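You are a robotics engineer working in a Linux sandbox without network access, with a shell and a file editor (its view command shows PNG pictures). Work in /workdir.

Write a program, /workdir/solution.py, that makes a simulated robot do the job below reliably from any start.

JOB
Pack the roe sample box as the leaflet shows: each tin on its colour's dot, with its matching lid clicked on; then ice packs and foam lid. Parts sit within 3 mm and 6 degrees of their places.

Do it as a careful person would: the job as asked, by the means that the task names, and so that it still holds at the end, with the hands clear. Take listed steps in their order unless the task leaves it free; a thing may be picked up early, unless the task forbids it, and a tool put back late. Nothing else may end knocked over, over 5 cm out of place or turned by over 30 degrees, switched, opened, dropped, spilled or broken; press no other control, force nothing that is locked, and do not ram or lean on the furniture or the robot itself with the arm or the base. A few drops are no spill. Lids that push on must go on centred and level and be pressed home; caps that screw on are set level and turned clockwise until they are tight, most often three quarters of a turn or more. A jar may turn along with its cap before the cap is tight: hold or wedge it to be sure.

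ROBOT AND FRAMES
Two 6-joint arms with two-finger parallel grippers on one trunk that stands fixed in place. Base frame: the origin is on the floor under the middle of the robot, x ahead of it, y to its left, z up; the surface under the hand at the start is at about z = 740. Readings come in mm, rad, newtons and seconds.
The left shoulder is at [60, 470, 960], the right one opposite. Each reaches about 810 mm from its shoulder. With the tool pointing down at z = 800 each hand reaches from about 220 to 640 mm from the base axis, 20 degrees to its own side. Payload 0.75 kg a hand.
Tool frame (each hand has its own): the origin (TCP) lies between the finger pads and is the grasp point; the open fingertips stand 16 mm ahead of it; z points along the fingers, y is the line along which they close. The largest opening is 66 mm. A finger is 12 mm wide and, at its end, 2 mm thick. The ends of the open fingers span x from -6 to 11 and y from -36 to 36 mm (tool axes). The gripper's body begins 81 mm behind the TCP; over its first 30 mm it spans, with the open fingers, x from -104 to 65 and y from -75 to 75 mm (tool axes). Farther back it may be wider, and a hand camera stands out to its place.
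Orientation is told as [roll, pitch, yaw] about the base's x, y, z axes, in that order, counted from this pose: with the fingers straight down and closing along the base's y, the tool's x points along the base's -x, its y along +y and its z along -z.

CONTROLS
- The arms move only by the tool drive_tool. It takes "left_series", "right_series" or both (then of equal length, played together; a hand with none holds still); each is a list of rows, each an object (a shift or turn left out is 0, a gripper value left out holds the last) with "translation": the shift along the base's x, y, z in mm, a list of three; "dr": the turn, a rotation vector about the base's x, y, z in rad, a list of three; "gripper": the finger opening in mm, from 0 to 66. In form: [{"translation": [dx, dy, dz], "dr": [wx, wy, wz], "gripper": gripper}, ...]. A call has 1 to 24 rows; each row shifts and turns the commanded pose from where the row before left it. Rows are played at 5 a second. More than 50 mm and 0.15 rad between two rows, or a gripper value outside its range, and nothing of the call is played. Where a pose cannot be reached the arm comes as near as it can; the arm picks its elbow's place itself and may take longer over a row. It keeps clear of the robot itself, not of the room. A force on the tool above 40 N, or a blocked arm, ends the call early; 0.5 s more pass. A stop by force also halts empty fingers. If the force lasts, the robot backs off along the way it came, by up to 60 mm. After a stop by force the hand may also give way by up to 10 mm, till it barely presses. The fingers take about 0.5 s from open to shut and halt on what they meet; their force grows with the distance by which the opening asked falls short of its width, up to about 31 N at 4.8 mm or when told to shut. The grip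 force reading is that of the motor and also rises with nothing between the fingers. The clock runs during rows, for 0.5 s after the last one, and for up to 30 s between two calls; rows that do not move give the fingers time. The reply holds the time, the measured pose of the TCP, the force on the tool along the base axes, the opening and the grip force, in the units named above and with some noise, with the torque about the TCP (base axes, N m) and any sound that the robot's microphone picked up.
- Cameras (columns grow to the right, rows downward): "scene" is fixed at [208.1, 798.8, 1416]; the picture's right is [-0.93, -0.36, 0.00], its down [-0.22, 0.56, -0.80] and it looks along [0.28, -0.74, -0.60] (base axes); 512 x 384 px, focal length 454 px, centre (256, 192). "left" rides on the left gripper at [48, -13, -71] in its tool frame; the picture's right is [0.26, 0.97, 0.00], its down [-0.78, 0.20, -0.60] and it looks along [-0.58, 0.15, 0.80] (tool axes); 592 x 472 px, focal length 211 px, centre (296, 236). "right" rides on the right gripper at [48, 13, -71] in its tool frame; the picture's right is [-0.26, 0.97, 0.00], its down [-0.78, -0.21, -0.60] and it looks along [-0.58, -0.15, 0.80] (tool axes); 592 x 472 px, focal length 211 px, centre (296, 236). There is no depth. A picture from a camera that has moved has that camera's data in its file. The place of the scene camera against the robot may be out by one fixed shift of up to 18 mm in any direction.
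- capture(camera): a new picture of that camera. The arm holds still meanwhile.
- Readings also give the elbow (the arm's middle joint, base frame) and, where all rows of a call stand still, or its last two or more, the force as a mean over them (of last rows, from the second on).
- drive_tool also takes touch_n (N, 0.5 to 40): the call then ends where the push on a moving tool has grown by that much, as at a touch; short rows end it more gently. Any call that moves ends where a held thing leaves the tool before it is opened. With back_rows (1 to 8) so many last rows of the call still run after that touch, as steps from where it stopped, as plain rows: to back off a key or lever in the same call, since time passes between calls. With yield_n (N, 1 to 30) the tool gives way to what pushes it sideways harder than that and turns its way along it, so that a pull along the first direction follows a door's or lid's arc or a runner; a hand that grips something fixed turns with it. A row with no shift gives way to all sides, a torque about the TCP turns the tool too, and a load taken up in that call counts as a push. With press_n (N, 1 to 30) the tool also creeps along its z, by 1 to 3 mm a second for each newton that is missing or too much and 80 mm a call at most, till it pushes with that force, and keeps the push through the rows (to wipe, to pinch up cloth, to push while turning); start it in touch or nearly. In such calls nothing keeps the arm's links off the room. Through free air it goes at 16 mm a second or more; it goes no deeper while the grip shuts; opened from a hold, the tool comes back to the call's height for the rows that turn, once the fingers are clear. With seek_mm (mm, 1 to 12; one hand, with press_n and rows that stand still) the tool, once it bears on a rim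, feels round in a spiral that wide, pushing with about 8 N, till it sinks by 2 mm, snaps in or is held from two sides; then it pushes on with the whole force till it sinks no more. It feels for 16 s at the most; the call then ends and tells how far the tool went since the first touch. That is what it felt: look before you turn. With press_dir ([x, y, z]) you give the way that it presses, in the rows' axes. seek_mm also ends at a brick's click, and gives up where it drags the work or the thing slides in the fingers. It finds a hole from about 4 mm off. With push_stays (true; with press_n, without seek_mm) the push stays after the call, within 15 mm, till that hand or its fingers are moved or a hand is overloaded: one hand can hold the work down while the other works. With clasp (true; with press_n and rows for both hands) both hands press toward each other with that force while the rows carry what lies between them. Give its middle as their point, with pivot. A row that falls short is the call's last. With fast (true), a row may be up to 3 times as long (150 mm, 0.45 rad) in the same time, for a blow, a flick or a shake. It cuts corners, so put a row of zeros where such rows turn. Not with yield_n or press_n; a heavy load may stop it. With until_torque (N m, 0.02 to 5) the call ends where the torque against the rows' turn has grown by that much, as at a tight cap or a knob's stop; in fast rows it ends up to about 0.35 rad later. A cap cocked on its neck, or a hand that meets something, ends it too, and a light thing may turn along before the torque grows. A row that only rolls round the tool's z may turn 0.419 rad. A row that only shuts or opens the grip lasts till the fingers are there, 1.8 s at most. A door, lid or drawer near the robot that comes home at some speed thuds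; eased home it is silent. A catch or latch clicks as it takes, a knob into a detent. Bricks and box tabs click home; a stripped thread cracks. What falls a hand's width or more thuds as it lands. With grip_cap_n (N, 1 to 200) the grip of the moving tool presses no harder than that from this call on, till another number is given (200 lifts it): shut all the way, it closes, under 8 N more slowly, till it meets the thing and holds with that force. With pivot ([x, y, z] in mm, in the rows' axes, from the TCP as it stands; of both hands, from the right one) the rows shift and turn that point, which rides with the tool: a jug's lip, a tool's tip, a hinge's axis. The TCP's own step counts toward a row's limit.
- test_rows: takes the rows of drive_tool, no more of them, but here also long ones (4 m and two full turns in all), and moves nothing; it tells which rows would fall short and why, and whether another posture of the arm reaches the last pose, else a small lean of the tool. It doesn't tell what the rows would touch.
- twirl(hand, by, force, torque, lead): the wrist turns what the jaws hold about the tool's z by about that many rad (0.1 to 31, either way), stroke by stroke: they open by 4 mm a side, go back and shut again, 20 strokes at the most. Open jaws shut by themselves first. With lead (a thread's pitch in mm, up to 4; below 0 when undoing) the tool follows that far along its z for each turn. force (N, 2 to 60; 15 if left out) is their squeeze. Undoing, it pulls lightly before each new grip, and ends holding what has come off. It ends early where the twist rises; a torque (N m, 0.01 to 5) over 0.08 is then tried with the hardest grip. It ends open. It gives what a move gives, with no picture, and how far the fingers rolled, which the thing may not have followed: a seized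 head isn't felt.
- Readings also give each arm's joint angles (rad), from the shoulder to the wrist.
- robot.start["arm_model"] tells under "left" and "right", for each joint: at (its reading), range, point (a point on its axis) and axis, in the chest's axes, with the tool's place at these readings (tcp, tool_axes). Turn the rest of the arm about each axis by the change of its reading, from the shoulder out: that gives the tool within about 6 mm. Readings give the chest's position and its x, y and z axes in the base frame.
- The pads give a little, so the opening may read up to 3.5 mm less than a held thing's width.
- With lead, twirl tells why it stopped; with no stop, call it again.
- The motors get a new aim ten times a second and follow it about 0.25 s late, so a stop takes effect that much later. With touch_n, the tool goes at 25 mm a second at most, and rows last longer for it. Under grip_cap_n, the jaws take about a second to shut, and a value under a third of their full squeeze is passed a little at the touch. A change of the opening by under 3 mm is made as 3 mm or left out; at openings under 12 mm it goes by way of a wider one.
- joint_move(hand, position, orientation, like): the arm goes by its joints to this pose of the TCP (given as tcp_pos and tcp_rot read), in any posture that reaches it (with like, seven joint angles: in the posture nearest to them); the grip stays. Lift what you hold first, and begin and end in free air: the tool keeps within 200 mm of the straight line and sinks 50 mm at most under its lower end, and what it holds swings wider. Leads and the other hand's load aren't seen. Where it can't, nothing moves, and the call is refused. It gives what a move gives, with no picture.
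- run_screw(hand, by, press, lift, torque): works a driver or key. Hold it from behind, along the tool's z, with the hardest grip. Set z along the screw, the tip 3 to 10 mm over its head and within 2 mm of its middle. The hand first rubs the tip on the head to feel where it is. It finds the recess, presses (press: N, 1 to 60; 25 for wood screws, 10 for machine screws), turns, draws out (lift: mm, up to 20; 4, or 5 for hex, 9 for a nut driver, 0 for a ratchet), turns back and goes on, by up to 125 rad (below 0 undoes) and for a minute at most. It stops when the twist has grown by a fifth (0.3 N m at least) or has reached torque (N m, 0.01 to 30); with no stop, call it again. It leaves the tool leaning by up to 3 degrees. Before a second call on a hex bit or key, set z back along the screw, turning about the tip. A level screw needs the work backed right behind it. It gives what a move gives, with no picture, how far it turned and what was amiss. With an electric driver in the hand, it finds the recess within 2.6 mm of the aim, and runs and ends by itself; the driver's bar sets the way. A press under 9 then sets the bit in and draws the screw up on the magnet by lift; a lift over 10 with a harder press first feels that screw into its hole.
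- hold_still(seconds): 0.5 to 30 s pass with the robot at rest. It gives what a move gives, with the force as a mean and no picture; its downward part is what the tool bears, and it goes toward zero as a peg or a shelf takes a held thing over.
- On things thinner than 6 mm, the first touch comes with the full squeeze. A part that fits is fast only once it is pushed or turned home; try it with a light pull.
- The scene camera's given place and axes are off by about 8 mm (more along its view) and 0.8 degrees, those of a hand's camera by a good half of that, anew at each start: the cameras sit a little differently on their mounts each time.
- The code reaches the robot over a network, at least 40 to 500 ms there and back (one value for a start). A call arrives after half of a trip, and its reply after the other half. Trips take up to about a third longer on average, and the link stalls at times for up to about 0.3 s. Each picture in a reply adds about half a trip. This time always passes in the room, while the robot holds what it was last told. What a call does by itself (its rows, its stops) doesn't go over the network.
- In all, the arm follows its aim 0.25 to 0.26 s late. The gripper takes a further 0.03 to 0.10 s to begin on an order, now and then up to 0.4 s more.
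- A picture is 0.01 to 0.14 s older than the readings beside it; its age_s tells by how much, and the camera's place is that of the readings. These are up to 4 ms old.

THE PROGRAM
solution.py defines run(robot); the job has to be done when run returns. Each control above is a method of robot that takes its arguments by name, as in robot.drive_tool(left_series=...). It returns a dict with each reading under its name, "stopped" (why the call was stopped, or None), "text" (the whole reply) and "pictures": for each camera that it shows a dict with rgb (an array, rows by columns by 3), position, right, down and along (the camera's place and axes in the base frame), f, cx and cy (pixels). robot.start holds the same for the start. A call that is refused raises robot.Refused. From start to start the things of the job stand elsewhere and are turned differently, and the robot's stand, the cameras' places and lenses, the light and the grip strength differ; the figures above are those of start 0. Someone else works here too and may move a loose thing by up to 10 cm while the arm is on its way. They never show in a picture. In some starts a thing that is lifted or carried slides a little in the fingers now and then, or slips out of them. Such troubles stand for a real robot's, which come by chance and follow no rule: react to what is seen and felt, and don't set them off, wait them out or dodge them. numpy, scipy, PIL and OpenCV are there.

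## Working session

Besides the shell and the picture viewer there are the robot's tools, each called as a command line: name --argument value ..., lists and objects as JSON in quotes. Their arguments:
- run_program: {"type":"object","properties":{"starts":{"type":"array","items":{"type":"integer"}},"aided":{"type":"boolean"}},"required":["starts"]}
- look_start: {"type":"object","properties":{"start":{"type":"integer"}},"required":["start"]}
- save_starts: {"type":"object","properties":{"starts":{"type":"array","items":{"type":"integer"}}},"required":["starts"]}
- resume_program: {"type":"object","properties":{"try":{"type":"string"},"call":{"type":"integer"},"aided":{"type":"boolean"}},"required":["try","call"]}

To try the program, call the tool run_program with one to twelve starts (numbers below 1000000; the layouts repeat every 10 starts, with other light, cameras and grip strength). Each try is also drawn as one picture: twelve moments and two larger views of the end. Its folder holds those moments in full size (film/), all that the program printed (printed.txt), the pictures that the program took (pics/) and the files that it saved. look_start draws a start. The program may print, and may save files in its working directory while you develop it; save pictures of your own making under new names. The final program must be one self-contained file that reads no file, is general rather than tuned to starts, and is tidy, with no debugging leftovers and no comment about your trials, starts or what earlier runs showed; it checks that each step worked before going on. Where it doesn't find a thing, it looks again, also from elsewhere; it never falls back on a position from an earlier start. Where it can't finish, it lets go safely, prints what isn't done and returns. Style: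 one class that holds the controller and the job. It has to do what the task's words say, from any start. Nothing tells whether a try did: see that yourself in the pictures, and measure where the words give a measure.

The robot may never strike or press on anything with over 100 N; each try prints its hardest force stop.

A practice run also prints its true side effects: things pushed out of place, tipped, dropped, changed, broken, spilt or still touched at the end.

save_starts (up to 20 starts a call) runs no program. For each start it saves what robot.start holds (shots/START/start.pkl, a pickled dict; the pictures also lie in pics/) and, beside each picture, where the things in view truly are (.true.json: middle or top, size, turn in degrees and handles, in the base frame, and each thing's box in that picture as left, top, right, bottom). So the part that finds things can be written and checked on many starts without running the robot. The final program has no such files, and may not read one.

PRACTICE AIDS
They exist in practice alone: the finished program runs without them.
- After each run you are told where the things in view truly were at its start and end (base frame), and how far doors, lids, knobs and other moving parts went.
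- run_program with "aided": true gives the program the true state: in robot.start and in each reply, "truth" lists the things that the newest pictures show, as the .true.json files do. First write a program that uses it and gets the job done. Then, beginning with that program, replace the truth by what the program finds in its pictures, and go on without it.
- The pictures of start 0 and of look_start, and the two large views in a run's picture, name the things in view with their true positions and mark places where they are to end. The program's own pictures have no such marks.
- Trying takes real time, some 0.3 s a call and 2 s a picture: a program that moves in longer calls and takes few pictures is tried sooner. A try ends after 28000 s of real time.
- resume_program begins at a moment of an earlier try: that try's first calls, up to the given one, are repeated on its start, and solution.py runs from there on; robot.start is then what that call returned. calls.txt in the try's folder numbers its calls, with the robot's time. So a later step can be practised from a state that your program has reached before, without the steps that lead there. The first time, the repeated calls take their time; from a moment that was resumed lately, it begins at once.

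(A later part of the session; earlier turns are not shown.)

```bash
cd /workdir; cat sm.py; python3 sm.py 031 | cut -c1-240; cat /tmp/q6.out
```

```text
import sys,re,glob,collections
for d in sorted(sum((glob.glob('/workdir/runs/%s*'%a) for a in sys.argv[1:]),[])):
    L=open(d+'/log.txt').read().split('\n');out=[];cur=None
    for l in L:
        w=l.split()
        if len(w)<2: continue
        if w[1]=='choose_thing': out.append('|%s %s%s%s%s'%(w[0],w[2][0].upper(),w[3][0] if w[3]!='None' else '',[x for x in w if x in('left','right')][0][0],w[-1]))
        elif w[1]=='recover': out.append('!'+'-'.join(l.split("'")[1].split()[-2:]))
        elif w[1]=='set_down' and 'RAISED' not in l: out.append('sd')
        elif w[1]=='play': out.append('seek' if 'sank' in l or 'felt' in l or 'feel' in l else '' if 'heard: snap' in l and 'stopped' not in l else 'PLAY('+l.split('op',1)[1][5:70].strip()+')')
        elif w[1]=='draw': out.append('DRAW')
        elif w[1]=='survey': out.append('SURVEY')
        elif '   press False' in l: out.append('noclick')
        elif 'Error' in l and 'RAISED' not in l: out.append(l[:80])
    print(d[-11:],' '.join(x for x in out if x)[:int(1500)])
031_start62 SURVEY |77 Tol20 !been-seen |90 Tol20 seek |120 Tol35 |150 Tbl45 |179 Tyl15 sd !the-fingers |200 Tyl15 sd |219 Tyr15 !the-fingers !it-fell !it-fell |260 Tyr15 |291 Tyl15 sd |312 Tyr30 seek |344 Tbl15 sd |365 Tbr20 |396 Lol25 |43
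031_start63 SURVEY |78 Tol10 |108 Tol25 |138 Tbl20 |167 Tyr35 |198 Tbl35 |228 Tyl25 |260 Lol10 |297 Lol20 !the-fingers sd |343 Lol20 |381 Lbl15 !been-seen |395 Lbl20 |432 Lbl30 |469 Lyl45 |507 Lyl30 |545 Pr10 |580 Pl35 DRAW |603 Pl25 sd |62
031_start64 SURVEY |79 Tyr5 |110 Tor15 |138 Tbr25 |166 Tor25 |197 Tyl15 sd |218 Tyr0 |247 Tbl25 !been-seen |255 Tbl20 sd |275 Tbr0 |304 Lbr0 |341 Lyr10 |377 Lor0 |414 Lyr30 |452 Lbr40 |489 Lol15 sd |510 Lor5 |548 Pr0 |579 Pr0 |613 Cr5
031_start65 SURVEY |78 Tol20 sd |98 Tor15 |129 Tyl20 sd |149 Tyr10 |178 Tyl15 sd |198 Tyr15 |227 Tol20 sd |249 Tor30 |279 Tbl30 sd |300 Tbr10 seek |331 Tbl35 sd |351 Tbr20 |380 Lbr15 |416 Lor40 |453 Lor35 |489 Lyl15 sd |510 Lyr10 |547 Lbl15
031_start66 SURVEY |77 Tol20 |107 Tol40 |136 Tbl45 seek |167 Tyl20 sd |187 Tyr25 |217 Tyl20 sd |238 Tyr20 |268 Tbl25 sd |288 Tbr20 seek |322 Lol25 |358 Lol40 |393 Lbl35 !go-in sd |431 Lbl35 |469 Lbl45 seek |506 Lyl15 sd |528 Lyr15 |566 Lyl4
031_start67 SURVEY |77 Tol20 |106 Tol30 |135 Tbl40 !been-seen |150 Tbl40 |180 Tbl50 |209 Tyl20 sd |229 Tyr10 |258 Tyl15 sd |278 Tyr20 |308 Lol20 |346 Lol30 |383 Lbl40 |420 Lbl35 |456 Lyl15 sd |476 Lyr10 |514 Lyl15 sd |536 Lyr15 |574 Pr5 |60
031_start68 SURVEY |77 Tol35 |106 Tol20 |135 Tbl15 sd |156 Tbr25 |187 Tyl15 sd |209 Tyr20 |239 Tyl25 sd !the-fingers !it-fell |262 Tyl25 sd |282 Tyr20 |312 Tbl45 sd |335 Tbr20 |365 Lbr10 |401 Lor35 |437 Lol30 |475 Lyl15 sd PLAY(stopped in r
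031_start69 SURVEY |78 Tor35 |109 Tyl15 sd |130 Tyr25 |160 Tol25 sd |181 Tor25 |210 Tbl25 sd |230 Tbr30 |260 Tbl30 sd |280 Tbr25 |309 Tyl45 sd |330 Tyr0 |360 Lor20 |396 Lbr25 |433 Lyl20 sd |457 Lyr5 |495 Lbl15 sd |516 Lbr10 |554 Lol15 sd |5
031_start70 SURVEY |77 Tor15 |107 Tol35 |137 Tyr45 |169 Tyl20 sd |190 Tyr0 |220 Tbl15 sd |240 Tbr5 |269 Tbl25 sd |290 Tbr20 |321 Lyr20 |357 Lbr10 |393 Lol30 |429 Lol40 |467 Lbl50 sd |488 Lbr20 |526 Lyl15 sd |548 Lyr5 |586 Pr0 |616 Pl25 sd |
031_start71 SURVEY |77 Tyr0 |107 Tbr30 |136 Tol45 |166 Tol15 sd |186 Tor10 |216 Tyl15 sd |238 Tyr5 |268 Tbl30 sd |286 Tbr0 |316 Lbr20 |352 Lol40 |390 Lbr45 |433 Lol30 !go-in !the-fingers !the-fingers sd |478 Lor10 |517 Lyl20 sd |539 Lyr5 |5
start46:286 tin black v2 tilt 0 d 2 ok e 5 a 1 m 171  3s
start46:290 tin black v4 tilt 0 d 1 ok e 5 a 1 m 254  0s
start46:299 tin black v3 tilt 0 d 5 ok e 2 a 0 m 179  4s
start46:305 tin black v6 tilt 0 d 5 ok e 1 a 0 m 270  0s
start46:484 lid black v2 tilt 0 d 58 ok e 1 a 1 m 268  3s
start46:604 lid yellow v4 tilt 180 d 91 ok e 2 a -0 m 275  4s
start46:619 lid yellow v5 tilt 180 d 1 ok e 1 a -0 m 423  0s
start46:632 lid yellow v5 tilt 180 d 2 ok e 1 a -0 m 457  0s
start46:645 lid yellow v5 tilt 180 d 1 ok e 1 a -0 m 452  0s
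start46:658 lid yellow v5 tilt 180 d 2 ok e 1 a -0 m 419  0s
start46:671 lid yellow v5 tilt 180 d 1 ok e 1 a -0 m 441  0s
start46:684 lid yellow v5 tilt 180 d 1 ok e 1 a -0 m 439  0s
start46:697 lid yellow v5 tilt 180 d 2 ok e 1 a -0 m 472  0s
start46:710 lid yellow v5 tilt 180 d 2 ok e 1 a -0 m 428  0s
start46:727 lid yellow v5 tilt 180 d 1 ok e 1 a -0 m 381  0s
start46:754 lid yellow v4 tilt 0 d 30 ok e 1 a 0 m 375  2s
start46:837 pack None v4 tilt 10 d 26 ok e 4 a 0 m 226  14s
start46:892 pack lying flat None v4 tilt 180 d 68 WRONG e 2 a -90 m 194  13s
start46:954 cover None v4 tilt 17 d 128 WRONG e 34 a -11 m 71  5s
start46:958 cover None v6 tilt 17 d 128 WRONG e 68 a 7 m 43  6s
start46:965 cover None v3 tilt 17 d 23 ok e 2 a 0 m 337  5s
start47:218 tin yellow v4 tilt 90 d 132 WRONG e 369 a -76 m 47  3s
start47:222 tin yellow v6 tilt 90 d 132 WRONG e 15 a 0 m 431  5s
start47:246 tin yellow v4 tilt 0 d 21 ok e 13 a 1 m 220  4s
start47:427 lid orange v4 tilt 0 d 11 ok e 10 a 0 m 531  0s
start47:631 lid yellow v4 tilt 0 d 9 ok e 7 a 0 m 483  0s
start47:693 lid yellow v4 tilt 0 d 11 ok e 12 a 0 m 540  3s
start47:847 cover None v4 tilt 17 d 112 WRONG e 28 a -10 m 16  5s
start47:855 cover None v8 tilt 17 d 12 ok e 8 a -1 m 439  6s
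start48:188 tin black v4 tilt 90 d 109 ok e 5 a 1 m 162  4s
start48:213 tin black v4 tilt 0 d 6 ok e 6 a 1 m 295  4s
start48:388 tin black v2 tilt 0 d 12 ok e 7 a 1 m 221  0s
start48:392 tin black v4 tilt 0 d 7 ok e 7 a 1 m 431  0s
start48:401 tin black v3 tilt 0 d 9 ok e 7 a 0 m 299  0s
start48:410 tin black v3 tilt 0 d 9 ok e 7 a 0 m 283  0s
start48:419 tin black v3 tilt 0 d 14 ok e 7 a 0 m 281  0s
start48:428 tin black v3 tilt 0 d 7 ok e 7 a 0 m 271  0s
start48:437 tin black v3 tilt 0 d 8 ok e 7 a 0 m 292  0s
start48:441 tin black v5 tilt 0 d 7 ok e 7 a 0 m 393  0s
start48:450 tin black v3 tilt 0 d 8 ok e 7 a 0 m 269  0s
start48:459 tin black v3 tilt 0 d 12 ok e 7 a 0 m 291  0s
start48:468 tin black v3 tilt 0 d 7 ok e 7 a 0 m 299  0s
start48:475 tin black v3 tilt 0 d 13 ok e 7 a 0 m 282  0s
start48:615 lid black v4 tilt 0 d 7 ok e 6 a 0 m 422  0s
start48:710 lid orange v4 tilt 0 d 37 ok e 6 a 0 m 397  4s
start48:792 lid yellow v4 tilt 90 d 64 ok e 7 a -0 m 156  4s
start48:806 lid yellow v5 tilt 90 d 11 ok e 7 a -1 m 268  5s
start48:831 lid yellow v4 tilt 0 d 43 ok e 6 a 0 m 350  4s
start48:914 lid yellow v4 tilt 106 d 91 WRONG e 152 a 70 m 67  4s
start48:918 lid yellow v6 tilt 106 d 151 ok e 7 a 0 m 185  5s
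start48:945 lid yellow v4 tilt 0 d 12 ok e 5 a 0 m 511  2s
start48:1050 lid black v4 tilt 151 d 61 ok e 11 a 2 m 90  3s
start48:1055 lid black v6 tilt 151 d 10 ok e 8 a 4 m 192  0s
start49:155 tin yellow v4 tilt 0 d 3 ok e 3 a 0 m 217  0s
start49:209 tin orange v3 tilt 0 d 1 ok e 1 a 1 m 305  0s
start49:300 tin black v2 tilt 0 d 73 WRONG e 114 a 40 m 29  2s
start49:305 tin black v4 tilt 0 d 192 ok e 1 a 2 m 164  4s
start50:101 tin orange v4 tilt 180 d 169 ok e 6 a -1 m 93  4s
start50:109 tin orange v8 tilt 180 d 5 ok e 6 a -1 m 159  5s
start50:125 tin orange v5 tilt 180 d 4 ok e 7 a -0 m 238  0s
start50:153 tin orange v4 tilt 90 d 34 WRONG e 119 a -61 m 108  4s
start50:161 tin orange v8 tilt 90 d 34 WRONG e 119 a -63 m 113  6s
start50:169 tin orange v12 tilt 90 d 34 WRONG e 119 a -62 m 33  6s
start50:337 tin black v4 tilt 0 d 8 ok e 6 a 1 m 136  4s
start50:390 tin black v4 tilt 0 d 81 ok e 7 a 1 m 229  4s
start51:101 tin yellow v4 tilt 0 d 1 ok e 3 a 1 m 244  0s
start51:152 tin black v4 tilt 64 d 59 WRONG e 8 a -50 m 54  4s
start51:156 tin black v6 tilt 64 d 2 WRONG e 1 a 17 m 92  5s
```

```bash
cd /workdir; for s in 62 63 64 65 66 67 68 69 70 71; do echo "== $s"; grep -E "recover|play|lose|spot_lost.*merit|press False" runs/031_start$s/log.txt | grep -v "heard: snap" | cut -c1-170; done
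```

```text
== 62
90 recover RuntimeError('it was not where it had been seen')
116   play F[-2.  3.  1.] op44.5 stopped in row 3 (left hand): it sank and bears again, or is held from two sides; the comm 
190 recover RuntimeError('it slipped out of the fingers')
190 lose ('tin', array([531., 281., 826.]))
200   spot_lost tin merit 210 at [518. 300. 754.] inbox [-347.  -24.   14.] lean 0 true None
232 recover RuntimeError('it slipped out of the fingers')
232 lose ('tin', array([366., -42., 837.]))
242   spot_lost tin merit 101 at [336. -23. 760.] inbox [ -25. -208.   20.] lean 0 true None
242 recover RuntimeError('it was not found where it fell')
250   spot_lost tin merit 85 at [379.  19. 766.] inbox [ -66. -164.   26.] lean 20 true None
250 recover RuntimeError('it was not found where it fell')
260   spot_lost tin merit 143 at [334. -22. 759.] inbox [ -26. -209.   19.] lean 1 true None
340   play F[-2. -2.  2.] op44.1 stopped in row 3 (right hand): it sank and bears again, or is held from two sides; the com 
425 press False
464 press False
502 press False
539 press False
597 press False
657 press False
== 63
289 press False
309 recover RuntimeError('it slipped out of the fingers')
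309 lose ('lid', array([479., 105., 832.]))
319   spot_lost lid merit 281 at [454. 108. 776.] inbox [-110.  -36.   36.] lean 121 true None
334 lose ('lid', array([509., 562., 786.]))
343   spot_lost lid merit 448 at [499. 596. 746.] inbox [-598.    6.    6.] lean 0 true None
373 press False
395 recover RuntimeError('it was not where it had been seen')
424 press False
500 press False
538 press False
== 64
255 recover RuntimeError('it was not where it had been seen')
333 press False
369 press False
406 press False
444 press False
482 press False
== 65
327   play F[-1.  0.  2.] op44.4 stopped in row 3 (right hand): it sank and bears again, or is held from two sides; the com 
408 press False
446 press False
482 press False
658 press False
== 66
163   play F[-10.   9.   1.] op44.5 stopped in row 3 (left hand): it sank and bears again, or is held from two sides; the comm 
316   play F[3. 4. 2.] op44.9 stopped in row 3 (right hand): it sank and bears again, or is held from two sides; the com 
351 press False
387 press False
422 recover RuntimeError('it did not go in')
462 press False
495   play F[-2.  1.  1.] op51.5 stopped in row 3 (left hand): it sank and bears again, or is held from two sides; the comm 
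499 press False
558 press False
620 press False
690   play F[ 1. -3.  1.] op19.1 stopped in row 3 (left hand): it sank and bears again, or is held from two sides; the comm 
== 67
150 recover RuntimeError('it was not where it had been seen')
338 press False
376 press False
413 press False
449 press False
506 press False
566 press False
== 68
252 recover RuntimeError('it slipped out of the fingers')
252 lose ('tin', array([680., 304., 821.]))
258   spot_lost tin merit 106 at [677. 302. 759.] inbox [-398.  177.   19.] lean 1 true None
258 recover RuntimeError('it was not found where it fell')
262   spot_lost tin merit 224 at [677. 302. 759.] inbox [-397.  177.   19.] lean 1 true None
393 press False
430 press False
467 press False
495   play F[-4.  5.  2.] op65.6 stopped in row 1 (left hand): the force on the tool passed its limit at 40 N (the readings 
525 press False
584 press False
613   play F[-4.  3.  2.] op61.9 stopped in row 1 (left hand): the force on the tool passed its limit at 40 N (the readings 
644 press False
== 69
388 press False
425 press False
487 press False
546 press False
606 press False
664 press False
== 70
349 press False
385 press False
423 press False
460 press False
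518 press False
578 press False
== 71
344 press False
383 press False
426 press False
467 recover RuntimeError('it did not go in')
469 recover RuntimeError('it does not show in the fingers')
471 recover RuntimeError('it does not show in the fingers')
570 press False
630 press False
```

```bash
cd /workdir; awk '$1>=474 && $1<=500' runs/031_start68/log.txt | cut -c1-200; echo; awk '$1>=606 && $1<=616' runs/031_start68/log.txt | cut -c1-200; echo; awk '$1>=433 && $1<=482' runs/031_start71/log.txt | cut -c1-200
```

```text
474   creep [-3.6 -0.  30.2] F[-11.  18.   4.] op0.0  
475   press clicked
475 pick 
475   choose_thing lid yellow [564. 279.] left cost 12.8 tilt 15
475 approach left hold 15 op 66 cost 12.8
479   learn lid 0.98/147/1.00 sur 0.8 step [ 0.   0.4  0.6  0.   0.2 -0.2]
481   learn lid 0.99/149/1.00 sur 1.0 step [-0.2 -0.1  0.4  0.   0.3  0.2]
483   learn lid 0.99/148/1.00 sur 0.9 step [-0.1 -0.2  0.1  0.   0.3  0.2]
486   lower True [-1.3 -0.7 -1.  -0.1 -0.2 -0.2] F[-0. -1.  4.] op65.6  
487   pick held [ 0.4  0.  19. ] op 51.0
487 set_down 
487   choose_spot [290.  20.]
492   sink [ 0.5 -0.3 -0.8 -0.2 -0.1  0.3] F[ 1. -3.  4.] op51.0  
493   sink [ 0.4 -0.6  2.3 -0.4 -0.1  0.3] F[-0. -0.  9.] op51.0  
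494   sink [ 1.1 -2.7  6.  -1.1 -0.4  0.3] F[ 1.  0. 15.] op51.0  
495   play F[-4.  5.  2.] op65.6 stopped in row 1 (left hand): the force on the tool passed its limit at 40 N (the readings 
496 pick 
496   choose_thing lid yellow [291.  17.] right cost 1.7 tilt 5
496 approach right hold 5 op 66 cost 1.7

610   sink [ 0.2 -0.4 -0.2 -0.1 -0.4  0.2] F[ 1. -2.  5.] op50.8  
611   sink [ 0.2 -0.7  2.3 -0.3 -0.5  0.1] F[ 3. -1. 10.] op50.8  
612   sink [ 1.1 -2.6  5.7 -0.8 -0.8  0.1] F[-1.  2. 17.] op51.0  
613   play F[-4.  3.  2.] op61.9 stopped in row 1 (left hand): the force on the tool passed its limit at 40 N (the readings 
614 pick 
614   choose_thing lid black [331.  77.] right cost 2.2 tilt 25
614 approach right hold 25 op 66 cost 2.2

433   press clicked
433 pick 
433   choose_thing lid orange [273. 300.] left cost 8.8 tilt 30
433 approach left hold 30 op 66 cost 8.8
439   learn lid 0.91/137/1.00 sur 0.8 step [ 2.7 -3.2  0.4  0.2 -0.2  0.1]
441   learn lid 0.92/138/1.00 sur 0.6 step [-0.4 -0.2  0.1  0.1 -0.2  0.2]
443   learn lid 0.87/130/1.00 sur 0.4 step [ 0.2 -0.3  0.1 -0.1 -0.1  0.2]
447   lower True [ 2.  -1.1  1.1 -0.3  0.1 -0.1] F[-0.  1.  4.] op66.0  
448   pick held [ 2.5 -0.  20.8] op 51.6
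448 insert lid [-70. -35.] left
451   align True box 0.83/126 cont 0.69/84 held 0.85/108 rel(rad,tan,z) [  1.3 -16.8  51.7] lean 2.4 yaw 60.0 inhand [ 3.  -0.1 19.1] 
453   align True box 0.77/105 cont 0.58/64 held 0.85/108 rel(rad,tan,z) [-0.4 -6.  30.1] lean 0.6 yaw 60.5 inhand [ 2.6  0.  19.6] 
454   sink [-0.4  0.7  1.7  0.2  0.3  0.4] F[-1.  2. -6.] op51.6  
455   sink [ 0.4 -1.9  8.  -0.3 -0.   0.4] F[ 10. -18.  -1.] op51.6  
456   sink [ 1.7 -1.9  6.7 -0.8 -0.3  0.5] F[  6. -10.   1.] op51.6  
457   align True box 0.76/106 cont 0.65/74 held 0.84/107 rel(rad,tan,z) [ 3.3 -2.2 27.6] lean 0.9 yaw 60.5 inhand [ 2.5  0.1 19.7] 
458   sink [-1.   1.6 -5.2 -0.3 -0.1  0.6] F[ 10. -18.  -3.] op51.6  
459   sink [-0.7  0.3  0.6 -0.4 -0.3  0.6] F[-6.  9. -2.] op51.6  
460   sink [ 2.2 -0.7  7.  -0.8 -0.6  0.8] F[-10.  16.   2.] op51.6  
461   align True box 0.84/97 cont 0.59/72 held 0.80/102 rel(rad,tan,z) [ 1.7  2.2 17.8] lean 0.9 yaw 60.8 inhand [ 2.3  0.1 19.9] 
462   sink [ 3.5 -1.   9.  -1.4 -1.1  1. ] F[ 0. -2.  4.] op51.6  
463   sink [ 4.9 -2.1  5.9 -2.  -1.7  1.1] F[ 3. -4.  7.] op51.6  
465   sink [ 0.1 -0.2  6.  -2.4 -2.1 -0.1] F[ 3. -8. 12.] op51.6  
466   sink [ 0.4 -0.2  6.  -2.5 -2.3 -0. ] F[-4.  4. 16.] op51.6  
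467   sink [ 0.9 -1.2  5.7 -2.9 -2.6 -0.1] F[-4.  4. 20.] op51.6  
467   insert False
467 recover RuntimeError('it did not go in')
467 insert lid [-70. -35.] left
469 insert RAISED RuntimeError('it does not show in the fingers')
469 recover RuntimeError('it does not show in the fingers')
469 insert lid [-70. -35.] left
471 insert RAISED RuntimeError('it does not show in the fingers')
471 recover RuntimeError('it does not show in the fingers')
471 set_down 
471   choose_spot [330. -60.]
476   sink [ 0.2 -3.9  5.9 -0.2 -0.5  0.1] F[-2.  4.  7.] op51.6  
478 pick 
478   choose_thing lid orange [330. -64.] right cost 2.0 tilt 10
478 approach right hold 10 op 66 cost 2.0
```

```bash
cd /workdir; cat src/c_move.py; cat cl.py
```

```text
    # ------------------------------------------------------------------ moving

    def keep_readings(self, reply):
        self.reply = reply
        self.snaps += "snap" in reply["text"]
        for hand in HANDS:
            turned = Rotation.from_euler("xyz", reply[hand + "_tcp_rot"]).as_matrix()
            self.read[hand] = pose(reply[hand + "_tcp_pos"], turned) @ TOOL_DOWN
            self.opening[hand] = reply[hand + "_opening"]

    def play(self, hand, rows, **options):
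        """Play rows, in as many calls as they need. Gives the reason for a stop, or None."""
        for first in range(0, len(rows), 24):
            self.keep_readings(self.robot.drive_tool(**{hand + "_series": rows[first:first + 24]}, **options))
            if self.reply["stopped"]:
                self.slack[hand] = np.zeros(6)
                break
        if self.slipped():
            raise RuntimeError("it slipped out of the fingers")
        return self.reply["stopped"]

    def slipped(self):
        return self.held is not None and self.opening[self.held.hand] < GRASP[self.held.kind][1] - 6

    def follow(self, hand, path, rest=0, **options):
        """Lead the tool through true poses, taking up the slack of each joint that turns back."""
        before, taken = self.read[hand], self.slack[hand]
        joints, rows = self.joints_for(hand, before), []
        for goal in path:
            ahead = self.joints_for(hand, self.read_pose(hand, goal))
            self.slack[hand] = np.clip(self.slack[hand] + 3 * (ahead - joints), -SLACK, SLACK)
            aim = self.forward(hand, ahead + self.slack[hand] - taken)
            step = between(before, aim)
            count = int(max(np.linalg.norm(step[:3]) / 45, np.linalg.norm(step[3:]) / 0.14)) + 1
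            rows += [{"translation": (step[:3] / count).tolist(), "dr": (step[3:] / count).tolist()}] * count
            joints, before = ahead, aim
        return self.play(hand, rows + [{}] * rest, **options)

    def straight(self, start, end, stride):
        step = between(start, end)
        count = int(max(np.linalg.norm(step[:3]), 300 * np.linalg.norm(step[3:])) / stride) + 1
        return [nudge(start, step * k / count) for k in range(1, count + 1)]

    def swing(self, hand, start, end, stride=35):
        """A path round the shoulder's axis, on which the wrist doesn't wind up."""
        def polar(tool):
            x, y, _ = tool[:3, 3] - self.shoulder[hand]
            bearing = np.arctan2(y, x)
            twist = wrap(np.arctan2(-tool[0, 1], tool[1, 1]) - bearing)
            rest = Rotation.from_matrix(turn("z", -bearing - twist) @ tool[:3, :3] @ TOOL_DOWN[:3, :3]).as_rotvec()
            return np.r_[np.hypot(x, y), tool[2, 3], bearing, twist, rest]

        first, last = polar(start), polar(end)
        scale = np.r_[1, 1, max(first[0], last[0]), [280] * 4]
        path = []
        for radius, z, bearing, twist, *rest in np.linspace(first, last, int(np.linalg.norm((last - first) * scale) / stride) + 2)[1:]:
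            x, y, _ = self.shoulder[hand] + radius * turn("z", bearing)[:, 0]
            path.append(pose([x, y, z], turn("z", bearing + twist) @ Rotation.from_rotvec(rest).as_matrix()) @ TOOL_DOWN)
        return path

    def detour(self, hand, path):
        """The path, bent up and toward the robot if it comes near the leaflet."""
        points, solids = self.gripper_points(self.opening[hand]), [PLINTH]
        if self.held and self.held.hand == hand:
            points = np.vstack([points, carry(self.held.pose, self.rim(self.held.kind))])
        bulge = abs(np.sin(np.linspace(0, np.pi, len(path) + 1)))[1:] ** 0.7
        paths = [np.array([pose([-back * b, 0, back * b / 2]) @ tool for b, tool in zip(bulge, path)]) for back in (0, 40, 80)]

        def risk(tools):
            gaps = self.clearance(np.vstack([carry(tool, points) for tool in tools]), solids).reshape(len(tools), -1).min(1)
            return (np.maximum(20 - gaps, 0) ** 2).sum() + 400 * np.isinf(self.strain(hand, tools)).sum()

        return list(min(paths, key=risk))

    def glide(self, hand, goal, stride=12, **options):
        return self.follow(hand, self.straight(self.tool(hand), goal, stride), **options)

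    def lower(self, hand, goal):
        """Bring the fingers over a pose and then down to it, by the readings. Gives whether they got there."""
        for _ in range(12):
            miss = between(self.tool(hand), goal)[:3]
            aside = np.hypot(*miss[:2])
            if aside < 2.8 and miss[2] > -1.5:
                return True
            down = 0 if aside > 4 else np.clip(miss[2], -10, 0)
            if self.push(hand) > 16 or self.creep(hand, [*miss[:2], down]):
                break
        return False

    def push(self, hand):
        """How hard the tool bears down, the joints' friction included."""
        return self.reply[hand + "_wrist_force"][2]

    def grip(self, hand, opening, **options):
        self.play(hand, [{"gripper": float(opening)}, {}], **options)

    def capture(self, hand):
        return self.make_view(hand, self.robot.capture(camera=hand)["pictures"][hand])

    def look(self, hand):
        view = self.capture(hand)
        self.aim_view(view)
        return view

    def creep(self, hand, shift, **options):
        """A short straight step. It has no turn in it, for the wrist follows small turns badly."""
        read = self.read[hand]
        change = self.joints_for(hand, pose(shift) @ read) - self.joints_for(hand, read)
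        self.slack[hand] = np.clip(self.slack[hand] + change, -SLACK, SLACK)
        count = int(np.linalg.norm(shift) / 6) + 1
        return self.play(hand, [{"translation": (np.array(shift) / count).tolist()}] * count, **options)

    def bearing(self, hand, point):
        return np.arctan2(*(point[:2] - self.shoulder[hand][:2])[::-1])

    @staticmethod
    def fingertip(tool):
        """The point with which the closed fingertips bear on something level."""
        return carry(tool, [0 if abs(tool[2, 0]) < 0.1 else -np.copysign(4.8, tool[2, 0]), 0, TIP])

    def lowest(self, tool):
        """Height of the lowest point of the fingers and of what they hold."""
        points = np.array([[0.0, 0.0, TIP]])
        if self.held:
            a, b, height = SIZE[self.held.kind]
            points = np.vstack([points] + [carry(self.held.pose, corners(a, b, z)) for z in (0, height)])
        return carry(tool, points)[:, 2].min()

    def travel(self, hand, goal):
        """Go up, across and down to a pose, with the other arm out of the way."""
        for other in set(HANDS) - {hand} - self.parked:
            self.park(other)
        self.parked.discard(hand)
        self.cross(hand, goal)

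    def cross(self, hand, goal):
        start = self.tool(hand)
        level = CLEAR + (SIZE["cover"][2] if any(kind == "cover" for kind, _ in self.packed()) else 0)
        first, last = (raised(tool, max(level - self.lowest(tool), 0)) for tool in (start, goal))
        if np.linalg.norm(between(start, goal) * [1, 1, 0, 100, 100, 100]) < 15:
            first = last = start if start[2, 3] > goal[2, 3] else goal
        rise = self.straight(start, first, 20)
        stop = self.follow(hand, rise + rise[-1:] + self.detour(hand, self.swing(hand, first, last)), rest=1)
        if not stop and last[2, 3] > goal[2, 3] + 1:
            stop = self.glide(hand, goal, rest=1)
        if stop:
            raise RuntimeError(f"the {hand} arm was stopped: {stop}")

    def park(self, hand):
        self.cross(hand, pointing([*(self.shoulder[hand][:2] + [290, 0]), TABLE + 240], 0, 0))
        self.parked.add(hand)

    def push_direction(self, hand):
        """The way to shift the aim so that the soft arm pushes straight down, in mm for each newton."""
        tip = carry(self.read[hand], [0, 0, TIP])
        frames = self.links(hand, self.joints_for(hand, self.read[hand]))[1:]
        levers = np.array([np.cross(axes[:, k], tip - origin) for (origin, axes), k in zip(frames, (2, 1, 1, 0, 1, 0))])
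        return -levers.T @ (levers[:, 2] / STIFFNESS) / 1000
import sys,pickle,glob,numpy as np
f=open(glob.glob('/workdir/runs/%s*'%sys.argv[1])[0]+'/calls.pkl','rb');pickle.load(f);a,b=int(sys.argv[2]),int(sys.argv[3])
for i in range(1,b+1):
    n,k,r=pickle.load(f)
    if i<a: continue
    if n=='capture': print(i,n,k);continue
    h=[x for x in('left','right') if x+'_series' in k][0];R=k[h+'_series']
    print(i,h,len(R),'sum',np.sum([x.get('translation',[0,0,0]) for x in R],0).round(),{x:y for x,y in k.items() if 'series' not in x},'t',r['time'],r[h+'_tcp_pos'],'op',r[h+'_opening'],r[h+'_grip_force'],'F',r[h+'_wrist_force'],r['stopped'],[l for l in r['text'].split('\n') if 'heard' in l])
```

```bash
cd /workdir; cat src/b_see.py
```

```text
    # ------------------------------------------------------------------ the arms' geometry

    def links(self, hand, joints):
        """Origin and axes of each link, from the trunk to the tool."""
        point, axes = self.shoulder[hand], np.eye(3)
        frames = [(point, axes)]
        for k, (axis, angle) in enumerate(zip("zyyxyx", joints - np.array([0, 0, np.pi / 2, 0, 0, 0]))):
            if k == 2:
                point = point + axes @ UPPER_ARM
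            elif k == 3:
                point = point + FOREARM * axes[:, 0]
            axes = axes @ turn(axis, angle)
            frames.append((point, axes))
        return frames

    def forward(self, hand, joints):
        point, axes = self.links(hand, joints)[-1]
        return pose(point + HAND_LENGTH * axes[:, 0], axes @ FLANGE)

    def joints_for(self, hand, tool):
        """Joint angles, elbow up, for one tool pose or a stack of them."""
        wrist = tool[..., :3, 3] - HAND_LENGTH * tool[..., :3, 2] - self.shoulder[hand]
        upper, kink = np.linalg.norm(UPPER_ARM), np.arctan2(UPPER_ARM[0], UPPER_ARM[2])
        waist = np.arctan2(wrist[..., 1], wrist[..., 0])
        bend = np.arccos(np.clip(((wrist ** 2).sum(-1) - upper ** 2 - FOREARM ** 2) / (2 * upper * FOREARM), -1, 1))
        lift = (np.arctan2(np.hypot(wrist[..., 0], wrist[..., 1]), wrist[..., 2])
                - np.arctan2(FOREARM * np.sin(bend), upper + FOREARM * np.cos(bend)))
        forearm = Rotation.from_euler("ZY", np.stack([waist, lift + bend - np.pi / 2], -1)).as_matrix()
        m = np.swapaxes(forearm, -1, -2) @ tool[..., :3, :3] @ FLANGE.T
        return np.stack([waist, lift - kink, bend + kink, np.arctan2(m[..., 1, 0], -m[..., 2, 0]),
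                         np.arccos(np.clip(m[..., 0, 0], -1, 1)), np.arctan2(m[..., 0, 1], m[..., 0, 2])], -1)

    # ------------------------------------------------------------------ calibration
    # One Kalman filter holds, for each arm, small errors of its links and joints and a local
    # remainder, and also a shift of the box. They explain how the truth differs from the readings.

    def start_calibration(self):
        links = np.tile([3.0, 3.0, 3.0, 0.008, 0.008, 0.008], 7)
        joints = np.outer([0.02, 0.02, 0.025, 0.04, 0.04, 0.04], [1.0, 0.15, 0.15]).ravel()
        self.remainder = np.array([0.7, 0.7, 0.7, 0.002, 0.002, 0.002])
        arm = np.r_[links, joints, self.remainder]
        self.part = {hand: slice(k * len(arm), (k + 1) * len(arm)) for k, hand in enumerate(HANDS)}
        self.spread = np.diag(np.r_[arm, arm, 40.0, 40.0, 0.2] ** 2)
        self.errors = np.zeros(len(self.spread))
        self.last_sight = {}

    def sensitivity(self, hand, read, point):
        """How each error of the arm shifts and turns what rides on the tool, at a point."""
        joints = self.joints_for(hand, read)
        frames = self.links(hand, joints)

        def free(origin, axes):
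            return np.block([[axes, np.cross(axes.T, point - origin).T], [np.zeros((3, 3)), axes]])

        columns = [free(*frame) for frame in frames]
        for frame, axis, angle in zip(frames[1:], (5, 4, 4, 3, 4, 3), joints):
            columns.append(np.outer(free(*frame)[:, axis], [1, np.sin(angle), np.cos(angle)]))
        return np.hstack(columns + [free(read[:3, 3], np.eye(3))])

    def true_pose(self, hand, read):
        return nudge(read, self.sensitivity(hand, read, read[:3, 3]) @ self.errors[self.part[hand]])

    def read_pose(self, hand, true):
        read = true
        for _ in range(4):
            read = nudge(read, between(self.true_pose(hand, read), true))
        return read

    def tool(self, hand):
        return self.true_pose(hand, self.read[hand])

    def box_pose(self):
        return nudge(self.box_found, np.r_[self.errors[-3:-1], 0, 0, 0, self.errors[-1]])

    def aim_view(self, view):
        """Give a picture its camera's true pose. The local remainder fades as the hand moves on."""
        if view.hand in self.last_sight:
            step = between(self.last_sight[view.hand], view.read)
            keep = np.exp(-(np.linalg.norm(step[:3]) + 200 * np.linalg.norm(step[3:])) / 150)
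            local = np.arange(self.part[view.hand].stop - 6, self.part[view.hand].stop)
            self.errors[local] *= keep
            self.spread[local] *= keep
            self.spread[:, local] *= keep
            self.spread[local, local] += (1 - keep ** 2) * self.remainder ** 2
        self.last_sight[view.hand] = view.read
        view.camera = self.true_pose(view.hand, view.read) @ self.mount[view.hand]

    def sight(self, view, kind, guess, reaches, start=None, hidden=None):
        """Fit the box, or a thing that stands level, allowing for the doubt about the camera's pose."""
        effect = np.zeros((6, len(self.errors)))
        effect[:, self.part[view.hand]] = -self.sensitivity(view.hand, view.read, guess[:3, 3])
        if kind in ("box", "contents"):
            effect[[0, 1, 5], [-3, -2, -1]] = 1
            own = np.array([0.1, 0.1, 0.1, 0.0007, 0.0007, 0.0007]) * (1 if kind == "box" else 7)
        else:
            own = np.array([30, 30, 1.5 if kind == "tin" else 0.6, 0.006, 0.006, 0.3])
        prior = effect @ self.spread @ effect.T + np.diag(own ** 2)
        fit = self.fit(view, kind, guess, prior, reaches, start, hidden)
        fit.effect = effect
        return fit

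    def learn(self, view, fit):
        """Take a good fit into the calibration; gives the thing's pose under the new one."""
        seen = inverse(view.camera) @ fit.pose
        gain = self.spread @ fit.effect.T @ np.linalg.inv(fit.prior)
        self.errors += gain @ fit.step
        self.spread -= gain @ (fit.prior - fit.spread) @ gain.T
        view.camera = self.true_pose(view.hand, view.read) @ self.mount[view.hand]
        return view.camera @ seen

    # ------------------------------------------------------------------ pictures

    def make_view(self, hand, picture):
        given = self.camera_pose(picture)
        self.read[hand] = given @ inverse(self.given_mount[hand])
        return Record(hand=hand, rgb=picture["rgb"].astype(np.float32) * self.balance[hand], read=self.read[hand],
                      opening=self.opening[hand], f=picture["f"], camera=given, backdrop=None,
                      centre=np.array([picture["cx"], picture["cy"]]) - 0.5)

    @staticmethod
    def camera_pose(picture):
        axes = np.array([picture["right"], picture["down"], picture["along"]]).T
        return pose(picture["position"], Rotation.from_matrix(axes).as_matrix())

    @staticmethod
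    def project(view, points):
        seen = carry(inverse(view.camera), points)
        return seen[..., :2] / np.maximum(seen[..., 2:], 1.0) * view.f + view.centre

    @staticmethod
    def sample(image, pixels, outside=0):
        pixels = np.clip(pixels, -9, 9999).astype(np.float32).reshape(len(pixels), -1, 2)
        return cv2.remap(image, pixels, None, cv2.INTER_LINEAR, borderMode=cv2.BORDER_CONSTANT, borderValue=outside)

    def from_above(self, view, mask, height, outside=0):
        """A mask of the picture, laid on the grid at a height."""
        return self.sample(mask.astype(np.float32), self.project(view, self.grid + [0, 0, height]), outside)

    @staticmethod
    def colours(view):
        """Masks of the table, of blue plastic and of white foam."""
        red, green, blue = cv2.split(cv2.GaussianBlur(view.rgb, (0, 0), 0.7) + 4)
        blues = (blue > 1.27 * green) & (blue > 1.5 * red)
        table = (red < 0.8 * green) & (blue > 0.82 * green) & ~blues
        level = (cv2.blur(green * table, (121, 121)) + 1) / (cv2.blur(table.astype(np.float32), (121, 121)) + 0.011)
        pale = (np.minimum(red, blue) > 0.82 * green) & (green > 0.82 * red) & (green > 1.1 * level)
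        return table & (green > 0.42 * level), blues, pale

    @staticmethod
    def soften(mask):
        return cv2.GaussianBlur(255 * mask.astype(np.float32), (0, 0), 0.8)

    def colour_of(self, view, kind, place, hidden):
        """The colour of a tin's roe, of a lid or of a dot; None if it is hidden or glares. Orange turns yellow where red is clipped."""
        height, radius = (0, 10) if kind == "dot" else (SIZE[kind][2], 16)
        points = np.vstack([ring(0, 0, height, share * radius, 24)[:, :3] for share in (0.3, 0.6, 0.8, 1.0)])
        pixels = self.project(view, carry(place, points))
        shown = self.sample(hidden, pixels, 1)[:, 0] == 0
        if shown.sum() < 20:
            return None
        red, green, blue = np.percentile(self.sample(view.rgb, pixels[shown])[:, 0], 30, axis=0) + 4
        if red - blue < 0.29 * red:
            return "black" if red < 130 else None
        limit = 0.42 if kind == "tin" else 0.76 if red > 249 * self.balance[view.hand][0] else 0.64
        return "orange" if green - blue < limit * (red - blue) else "yellow"

    def cover_up(self, view, solids=(), margin=3):
        """Mask of what the fingers and some solids, given as (kind, pose), hide in a picture."""
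        mask = np.zeros(view.rgb.shape[:2], np.uint8)
        tool = view.camera @ inverse(self.mount[view.hand])
        for side in (-1, 1):
            top, tip, end, inner = self.project(view, carry(tool, self.finger(side, view.opening)))
            far = [a + 2000 * (b - a) / np.linalg.norm(b - a) for a, b in ((end, inner), (tip, top))]
            cv2.fillPoly(mask, [np.array([tip, end] + far).round().astype(np.int32)], 1)
        for kind, place in solids:
            a, b, height = SIZE[kind]
            foot = ring(0, 0, 0, a, 24)[:, :3] if kind in ROUND else corners(a, b, 0)
            seen = carry(inverse(view.camera) @ place, np.vstack([foot, foot + [0, 0, height]]))
            front, behind = seen[seen[:, 2] >= 5], seen[seen[:, 2] < 5]
            if len(front):
                share = (front[:, None, 2:] - 5) / (front[:, None, 2:] - behind[None, :, 2:])
                cuts = (front[:, None] + share * (behind[None] - front[:, None])).reshape(-1, 3)
                seen = np.vstack([front, cuts])
                pixels = seen[:, :2] / seen[:, 2:] * view.f + view.centre
                cv2.fillConvexPoly(mask, cv2.convexHull(pixels.round().astype(np.int32)), 1)
        return cv2.dilate(mask, np.ones((2 * margin + 1,) * 2, np.uint8))

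    # ------------------------------------------------------------------ outlines and their fit

    @staticmethod
    def finger(side, opening):
        """Four points on a finger's outline: outer edge, both ends of the tip, inner edge."""
        points = np.array([[13.3, 18.6, -24.0], [4.8, 2.46, 16.0], [-4.8, 0.07, 15.75], [-22.5, 4.87, -34.0]])
        return (points + [0, opening / 2, 0]) * [1, side, 1]

    def outline(self, kind, eye, fine):
        """The edges of a thing that show from a point, in its own frame: its contour, or its sharpest ones."""
        if kind == "fingers":
            edges = []
            for side in (-1, 1):
                top, tip, end, inner = self.finger(side, WIDE)
                edges += [line(top, tip, 20, 3, way=side), line(tip - [0, 2.32 * side, 0], end, 8, 2, way=side),
                          line(end, inner, 20, 3, way=side)]
            return np.vstack(edges)
        if kind == "contents":
            tops = {tuple(step.seat[:2, 3]): step for step in self.steps if step.done and step.kind in ROUND}
            return np.vstack([ring(*carry(step.seat, [0, 0, SIZE[step.kind][2]]), MARK[step.kind], thin=step.kind == "lid")
                              for step in tops.values()])
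        if kind.endswith(" top"):
            edges = self.outline(kind[:-4], eye, fine)
            return edges[edges[:, 2] > SIZE[kind[:-4]][2] - 12.5]
        a, b, height = SIZE[kind]
        if kind in ROUND:
            return self.round_outline(kind, eye, fine)
        if kind in PACKS:
            return self.block_outline(a, b, 0, height, eye, 2, (30, 14, 12))
        if kind == "cover":
            return self.block_outline(a, b, 10, height, eye, 22, (60, 32))
        return self.box_outline(eye)

    @staticmethod
    def round_outline(kind, eye, fine):
        radius, _, height = SIZE[kind]
        top, foot = ring(0, 0, height, radius - 0.3, 72), ring(0, 0, 1.5 if kind == "tin" else 0.3, radius - 0.2, 72)
        facing = (top[:, :2] * (eye[:2] - top[:, :2])).sum(1) > 0
        above = eye[2] > height / 2
        near, far = (top, foot) if above else (foot, top)
        edges = [far[facing]]
        if 0 < eye[2] < height:
            edges.append(near[facing])
        else:
            if fine:
                edges.append(ring(0, 0, height * above, (MARK if above else UNDERSIDE)[kind], 72, kind == "lid" and above))
            if kind == "lid" or not fine:
                edges.append(near[~facing])
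        away = np.hypot(*eye[:2])
        if kind == "tin" and abs(eye[2] - height / 2) < 0.45 * away:
            edges += [ring(0, 0, level, radius, 72)[top[:, :2] @ eye[:2] > 0.4 * radius * away] for level in LABEL]
        for side in (-1, 1) if away > 1.3 * radius else ():
            x, y, _ = (radius - 0.2) * turn("z", np.arctan2(eye[1], eye[0]) + side * np.arccos(radius / away))[:, 0]
            edges.append(line((x, y, 0), (x, y, height), int(height / 4), 2, side))
        return np.vstack(edges)

    @staticmethod
    def block_outline(a, b, low, high, eye, inset, counts):
        """The contour of a block with rounded edges: that of a smaller block, moved outward as the eye sees it."""
        middle, half = np.array([0, 0, (high + low) / 2]), np.array([a, b, (high - low) / 2]) - BLOCK_ROUNDING
        edges = []
        for sides in product((-1, 0, 1), repeat=3):
            along = np.equal(sides, 0)
            if along.sum() == 1 and along.argmax() < len(counts) and (sides * (eye - middle) > half).sum() == 1:
                outward = np.cross(along * 1.0, eye - middle - sides * half)
                way = np.sign(outward @ (sides * half))
                point = middle + sides * half + BLOCK_ROUNDING * way * outward / np.linalg.norm(outward)
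                edges.append(line(point - along * half, point + along * half, counts[along.argmax()], inset, way))
        return np.vstack(edges or [np.zeros((0, 7))])

    def box_outline(self, eye):
        a, b, height = SIZE["box"]

        def through(edges, level):
            share = (level - edges[:, 2:3]) / (eye[2] - edges[:, 2:3])
            return edges[:, :2] + share * (eye[:2] - edges[:, :2])

        inside = []
        for x, y in POCKETS:
            dot = ring(x, y, BOX_FLOOR + 0.7, DOT_RADIUS, 36)
            inside.append(dot[np.hypot(*(through(dot, BOX_DECK) - [x, y]).T) < POCKET_RADIUS - 2])
            inside.append(ring(x, y, BOX_DECK, POCKET_RADIUS))
        for x in SLOTS:
            rim = corners(*SLOT_SIZE, BOX_DECK) + [x, 0, 0]
            inside += [line(rim[k - 1], rim[k], 6 if k % 2 else 24, 3) for k in range(4)]
        inside = np.vstack(inside)
        inside = inside[(abs(through(inside, height)) < [a - BOX_WALL - 2, b - BOX_WALL - 2]).all(1)]
        edges = [inside]
        for axes, half, other in [(turn("z", k * np.pi / 2), *((b, a) if k % 2 else (a, b))) for k in range(4)]:
            for outward, middle in ((1, half - BOX_ROUNDING), (-1, half - BOX_WALL + BOX_ROUNDING)):
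                across, above = outward * (eye @ axes[:, 0] - middle), eye[2] - height + BOX_ROUNDING
                if across < -5:
                    slant = BOX_ROUNDING / np.hypot(across, above)
                    x, z = middle + outward * above * slant, height - BOX_ROUNDING - across * slant
                    edges.append(line(axes @ (x, -other, z), axes @ (x, other, z), int(other / (3 if outward > 0 else 6)), 28))
        return np.vstack(edges)

    def find_edges(self, image, pixels, normals, thin, reach):
        """Offset and strength of the best edge across each point. In a mask, only edges that rise outward."""
        offsets = np.arange(-reach - 2, reach + 2.01, 0.5)
        profile = self.sample(image, pixels[:, None] + offsets[:, None] * normals[:, None])
        slope = profile[:, 4:-2] - profile[:, 2:-4]
        if slope.ndim == 3:
            grey = profile.sum(2) / 2
            sides = grey[:, 3:-3] - np.array([grey[:, :-6], grey[:, 6:]])
            stroke = np.sqrt(np.maximum(sides[0] * sides[1], 0))
            slope = np.where(thin[:, None], stroke, np.linalg.norm(slope, axis=2))
        offsets, inner = offsets[4:-4], slope[:, 1:-1]
        peaks = (inner >= slope[:, :-2]) & (inner > slope[:, 2:])
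        best = np.argmax(np.sqrt(np.maximum(inner, 0)) * peaks * np.exp(-0.5 * (offsets / reach) ** 2), 1)
        rows = np.arange(len(pixels))
        before, peak, after = (slope[rows, best + k] for k in range(3))
        shift = np.clip(0.5 * (before - after) / np.minimum(before - 2 * peak + after, -1e-6), -1, 1)
        return offsets[best] + 0.5 * shift, peak * peaks[rows, best]

    def fit(self, view, kind, guess, prior, reaches, start=None, hidden=None):
        """Fit a thing's outline to a picture's edges, from coarse to fine.

        The search begins at start, or at the guess; prior is the covariance of the step from the guess.
        Wide searches go by a mask that is low on the thing: by an ice pack's blue, or by view.backdrop if there is one.
        """
        hidden = self.cover_up(view) if hidden is None else hidden
        backdrop = self.soften(~self.colours(view)[1]) if kind.startswith("pack") else view.backdrop
        weight = np.linalg.inv(prior)
        step = between(guess, guess if start is None else start)
        result = Record(prior=prior, spread=prior, share=0.0, count=0, shown=0.0)
        for reach in reaches:
            place = nudge(guess, step)
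            coarse = backdrop is not None and reach > 2
            edges = self.outline(kind, carry(inverse(place), view.camera[:3, 3]), not coarse)
            points = carry(place, edges[:, :3])
            pixels = self.project(view, points)
            along = self.project(view, points + 0.1 * edges[:, 3:6] @ place[:3, :3].T) - pixels
            normals = np.c_[-along[:, 1], along[:, 0]] / (np.linalg.norm(along, axis=1, keepdims=True) + 1e-9)
            shown = ((pixels > reach + 2) & (pixels < np.array(hidden.shape[::-1]) - reach - 3)).all(1)
            shown &= (self.sample(hidden, pixels, 1)[:, 0] == 0) & (carry(inverse(view.camera), points)[:, 2] > 15)
            if shown.sum() < 12:
                result.share, result.count = 0.0, 0
                break
            points, pixels, normals = points[shown], pixels[shown], normals[shown]
            offsets, strength = self.find_edges(backdrop if coarse else view.rgb, pixels, normals, edges[shown, 6], reach)
            strong = strength > 8
            slopes = np.stack([((self.project(view, points + move) - pixels) * normals).sum(1) / size
                               for move, size in [(0.01 * e, 0.01) for e in np.eye(3)]
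                               + [(1e-4 * np.cross(e, points - place[:3, 3]), 1e-4) for e in np.eye(3)]], 1)
            change, noise = np.zeros(6), max(0.6, 0.35 * reach)
            for scale in (reach, reach / 2, reach / 4, reach / 4, reach / 6, reach / 6):
                trust = strong / (1 + ((offsets - slopes @ change) / max(scale, 0.4)) ** 2) ** 2 / noise ** 2
                spread = np.linalg.inv(slopes.T * trust @ slopes + weight)
                change = spread @ (slopes.T * trust @ offsets - weight @ step)
            step = step + change
            good = strong & (abs(offsets - slopes @ change) < 0.6)
            result.spread, result.share, result.count, result.shown = spread, good.mean(), good.sum(), shown.mean()
        result.step, result.pose, result.surprise = step, nudge(guess, step), np.sqrt(step @ weight @ step)
        return result

    # ------------------------------------------------------------------ finding things

    def calibrate_camera(self, hand, views):
        """White balance, by what is brightest and least green, and the camera's true place, by the open fingers' outline."""
        pixels = np.vstack([view.rgb[::4, ::4].reshape(-1, 3) for view in views])
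        pixels = pixels[pixels.max(1) < 250]
        whiteness = pixels.min(1) - 4 * abs(pixels @ [0.5, -1, 0.5])
        white = np.median(pixels[whiteness > np.percentile(whiteness, 97)], 0)
        gain = (white.mean() / white).astype(np.float32)
        self.balance[hand] = self.balance[hand] * gain
        for view in views:
            view.rgb = view.rgb * gain
        stack = np.stack([view.rgb for view in views])
        bright = np.sort(stack.max(3), 0)[-2]
        blend = Record(**{**vars(views[0]), "camera": self.given_mount[hand], "rgb": stack.mean(0),
                          "backdrop": cv2.GaussianBlur(4 * np.clip(bright, 60, 100), (0, 0), 1.0)})
        prior = play_about(np.eye(4), blend.camera[:3, 3], [8.0] * 3 + [0.006] * 3)
        fit = self.fit(blend, "fingers", np.eye(4), prior, (45, 30, 15, 8, 4, 2, 2), hidden=0 * bright.astype(np.uint8))
        self.mount[hand] = inverse(fit.pose) @ self.given_mount[hand]
        return fit.share > 0.6

    def disc(self, inner, outer):
        steps = np.arange(-int(outer / CELL) - 1, int(outer / CELL) + 2) * CELL
        radius = np.hypot(*np.meshgrid(steps, steps))
        kernel = ((radius >= inner) & (radius <= outer)).astype(np.float32)
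        return kernel / kernel.sum()

    def spot_box(self, view):
        """The box's rough pose by its six dots, and how clearly they show (0 to 6)."""
        high, low = view.rgb.max(2) + 4, view.rgb.min(2) + 4
        pale = (low > 0.72 * high) & (low > 0.4 * np.percentile(low, 98))
        shown = self.cover_up(view) == 0
        dotted = ~pale & shown & (view.rgb[..., 0] > 0.7 * view.rgb[..., 1])
        dots = (cv2.filter2D(self.from_above(view, dotted, TABLE + BOX_FLOOR), -1, self.disc(0, 13))
                * cv2.filter2D(self.from_above(view, pale, TABLE + BOX_FLOOR), -1, self.disc(21, 38)) ** 2)
        dots = cv2.GaussianBlur(dots, (0, 0), 1.0)
        best = (0.0, np.eye(4))
        for angle in np.radians(np.arange(-135, -44, 2)):
            shifts = (np.array(POCKETS) @ turn("z", angle)[:2, :2].T / CELL).round().astype(int)
            score = sum(np.roll(dots, tuple(-shift), (0, 1)) for shift in shifts)
            cell = np.unravel_index(score.argmax(), score.shape)
            if score[cell] > best[0]:
                best = (score[cell], pose(self.grid[cell] + [0, 0, TABLE], turn("z", angle)))
        return best

    def sight_box(self, view, start=None):
        """Calibrate the arm by the box and by the tins in it. Gives whether enough of them showed."""
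        hand = self.carried(view)
        marks, seen = [("box", hand + self.packed())], False
        if any(step.done and step.kind in ROUND for step in self.steps):
            marks.insert(0, ("contents", hand + [solid for solid in self.packed() if solid[0] not in ROUND]))
        for kind, solids in marks:
            hidden = self.cover_up(view, solids)
            fits = [self.sight(view, kind, self.box_pose(), reaches, start, hidden)
                    for reaches in ((10, 7, 4, 3, 2, 1.5), (4, 2, 1.5))]
            fit = max(fits, key=lambda one: one.count)
            if fit.count >= (20 if self.steps else 50) and fit.share > 0.5 and fit.surprise < 8:
                self.learn(view, fit)
                seen = True
        return seen

    def loosen_box(self):
        """The box has some play between its stops: a touch may have shifted it."""
        self.spread[-3:, -3:] += np.diag([2.0, 2.0, 0.012]) ** 2
```

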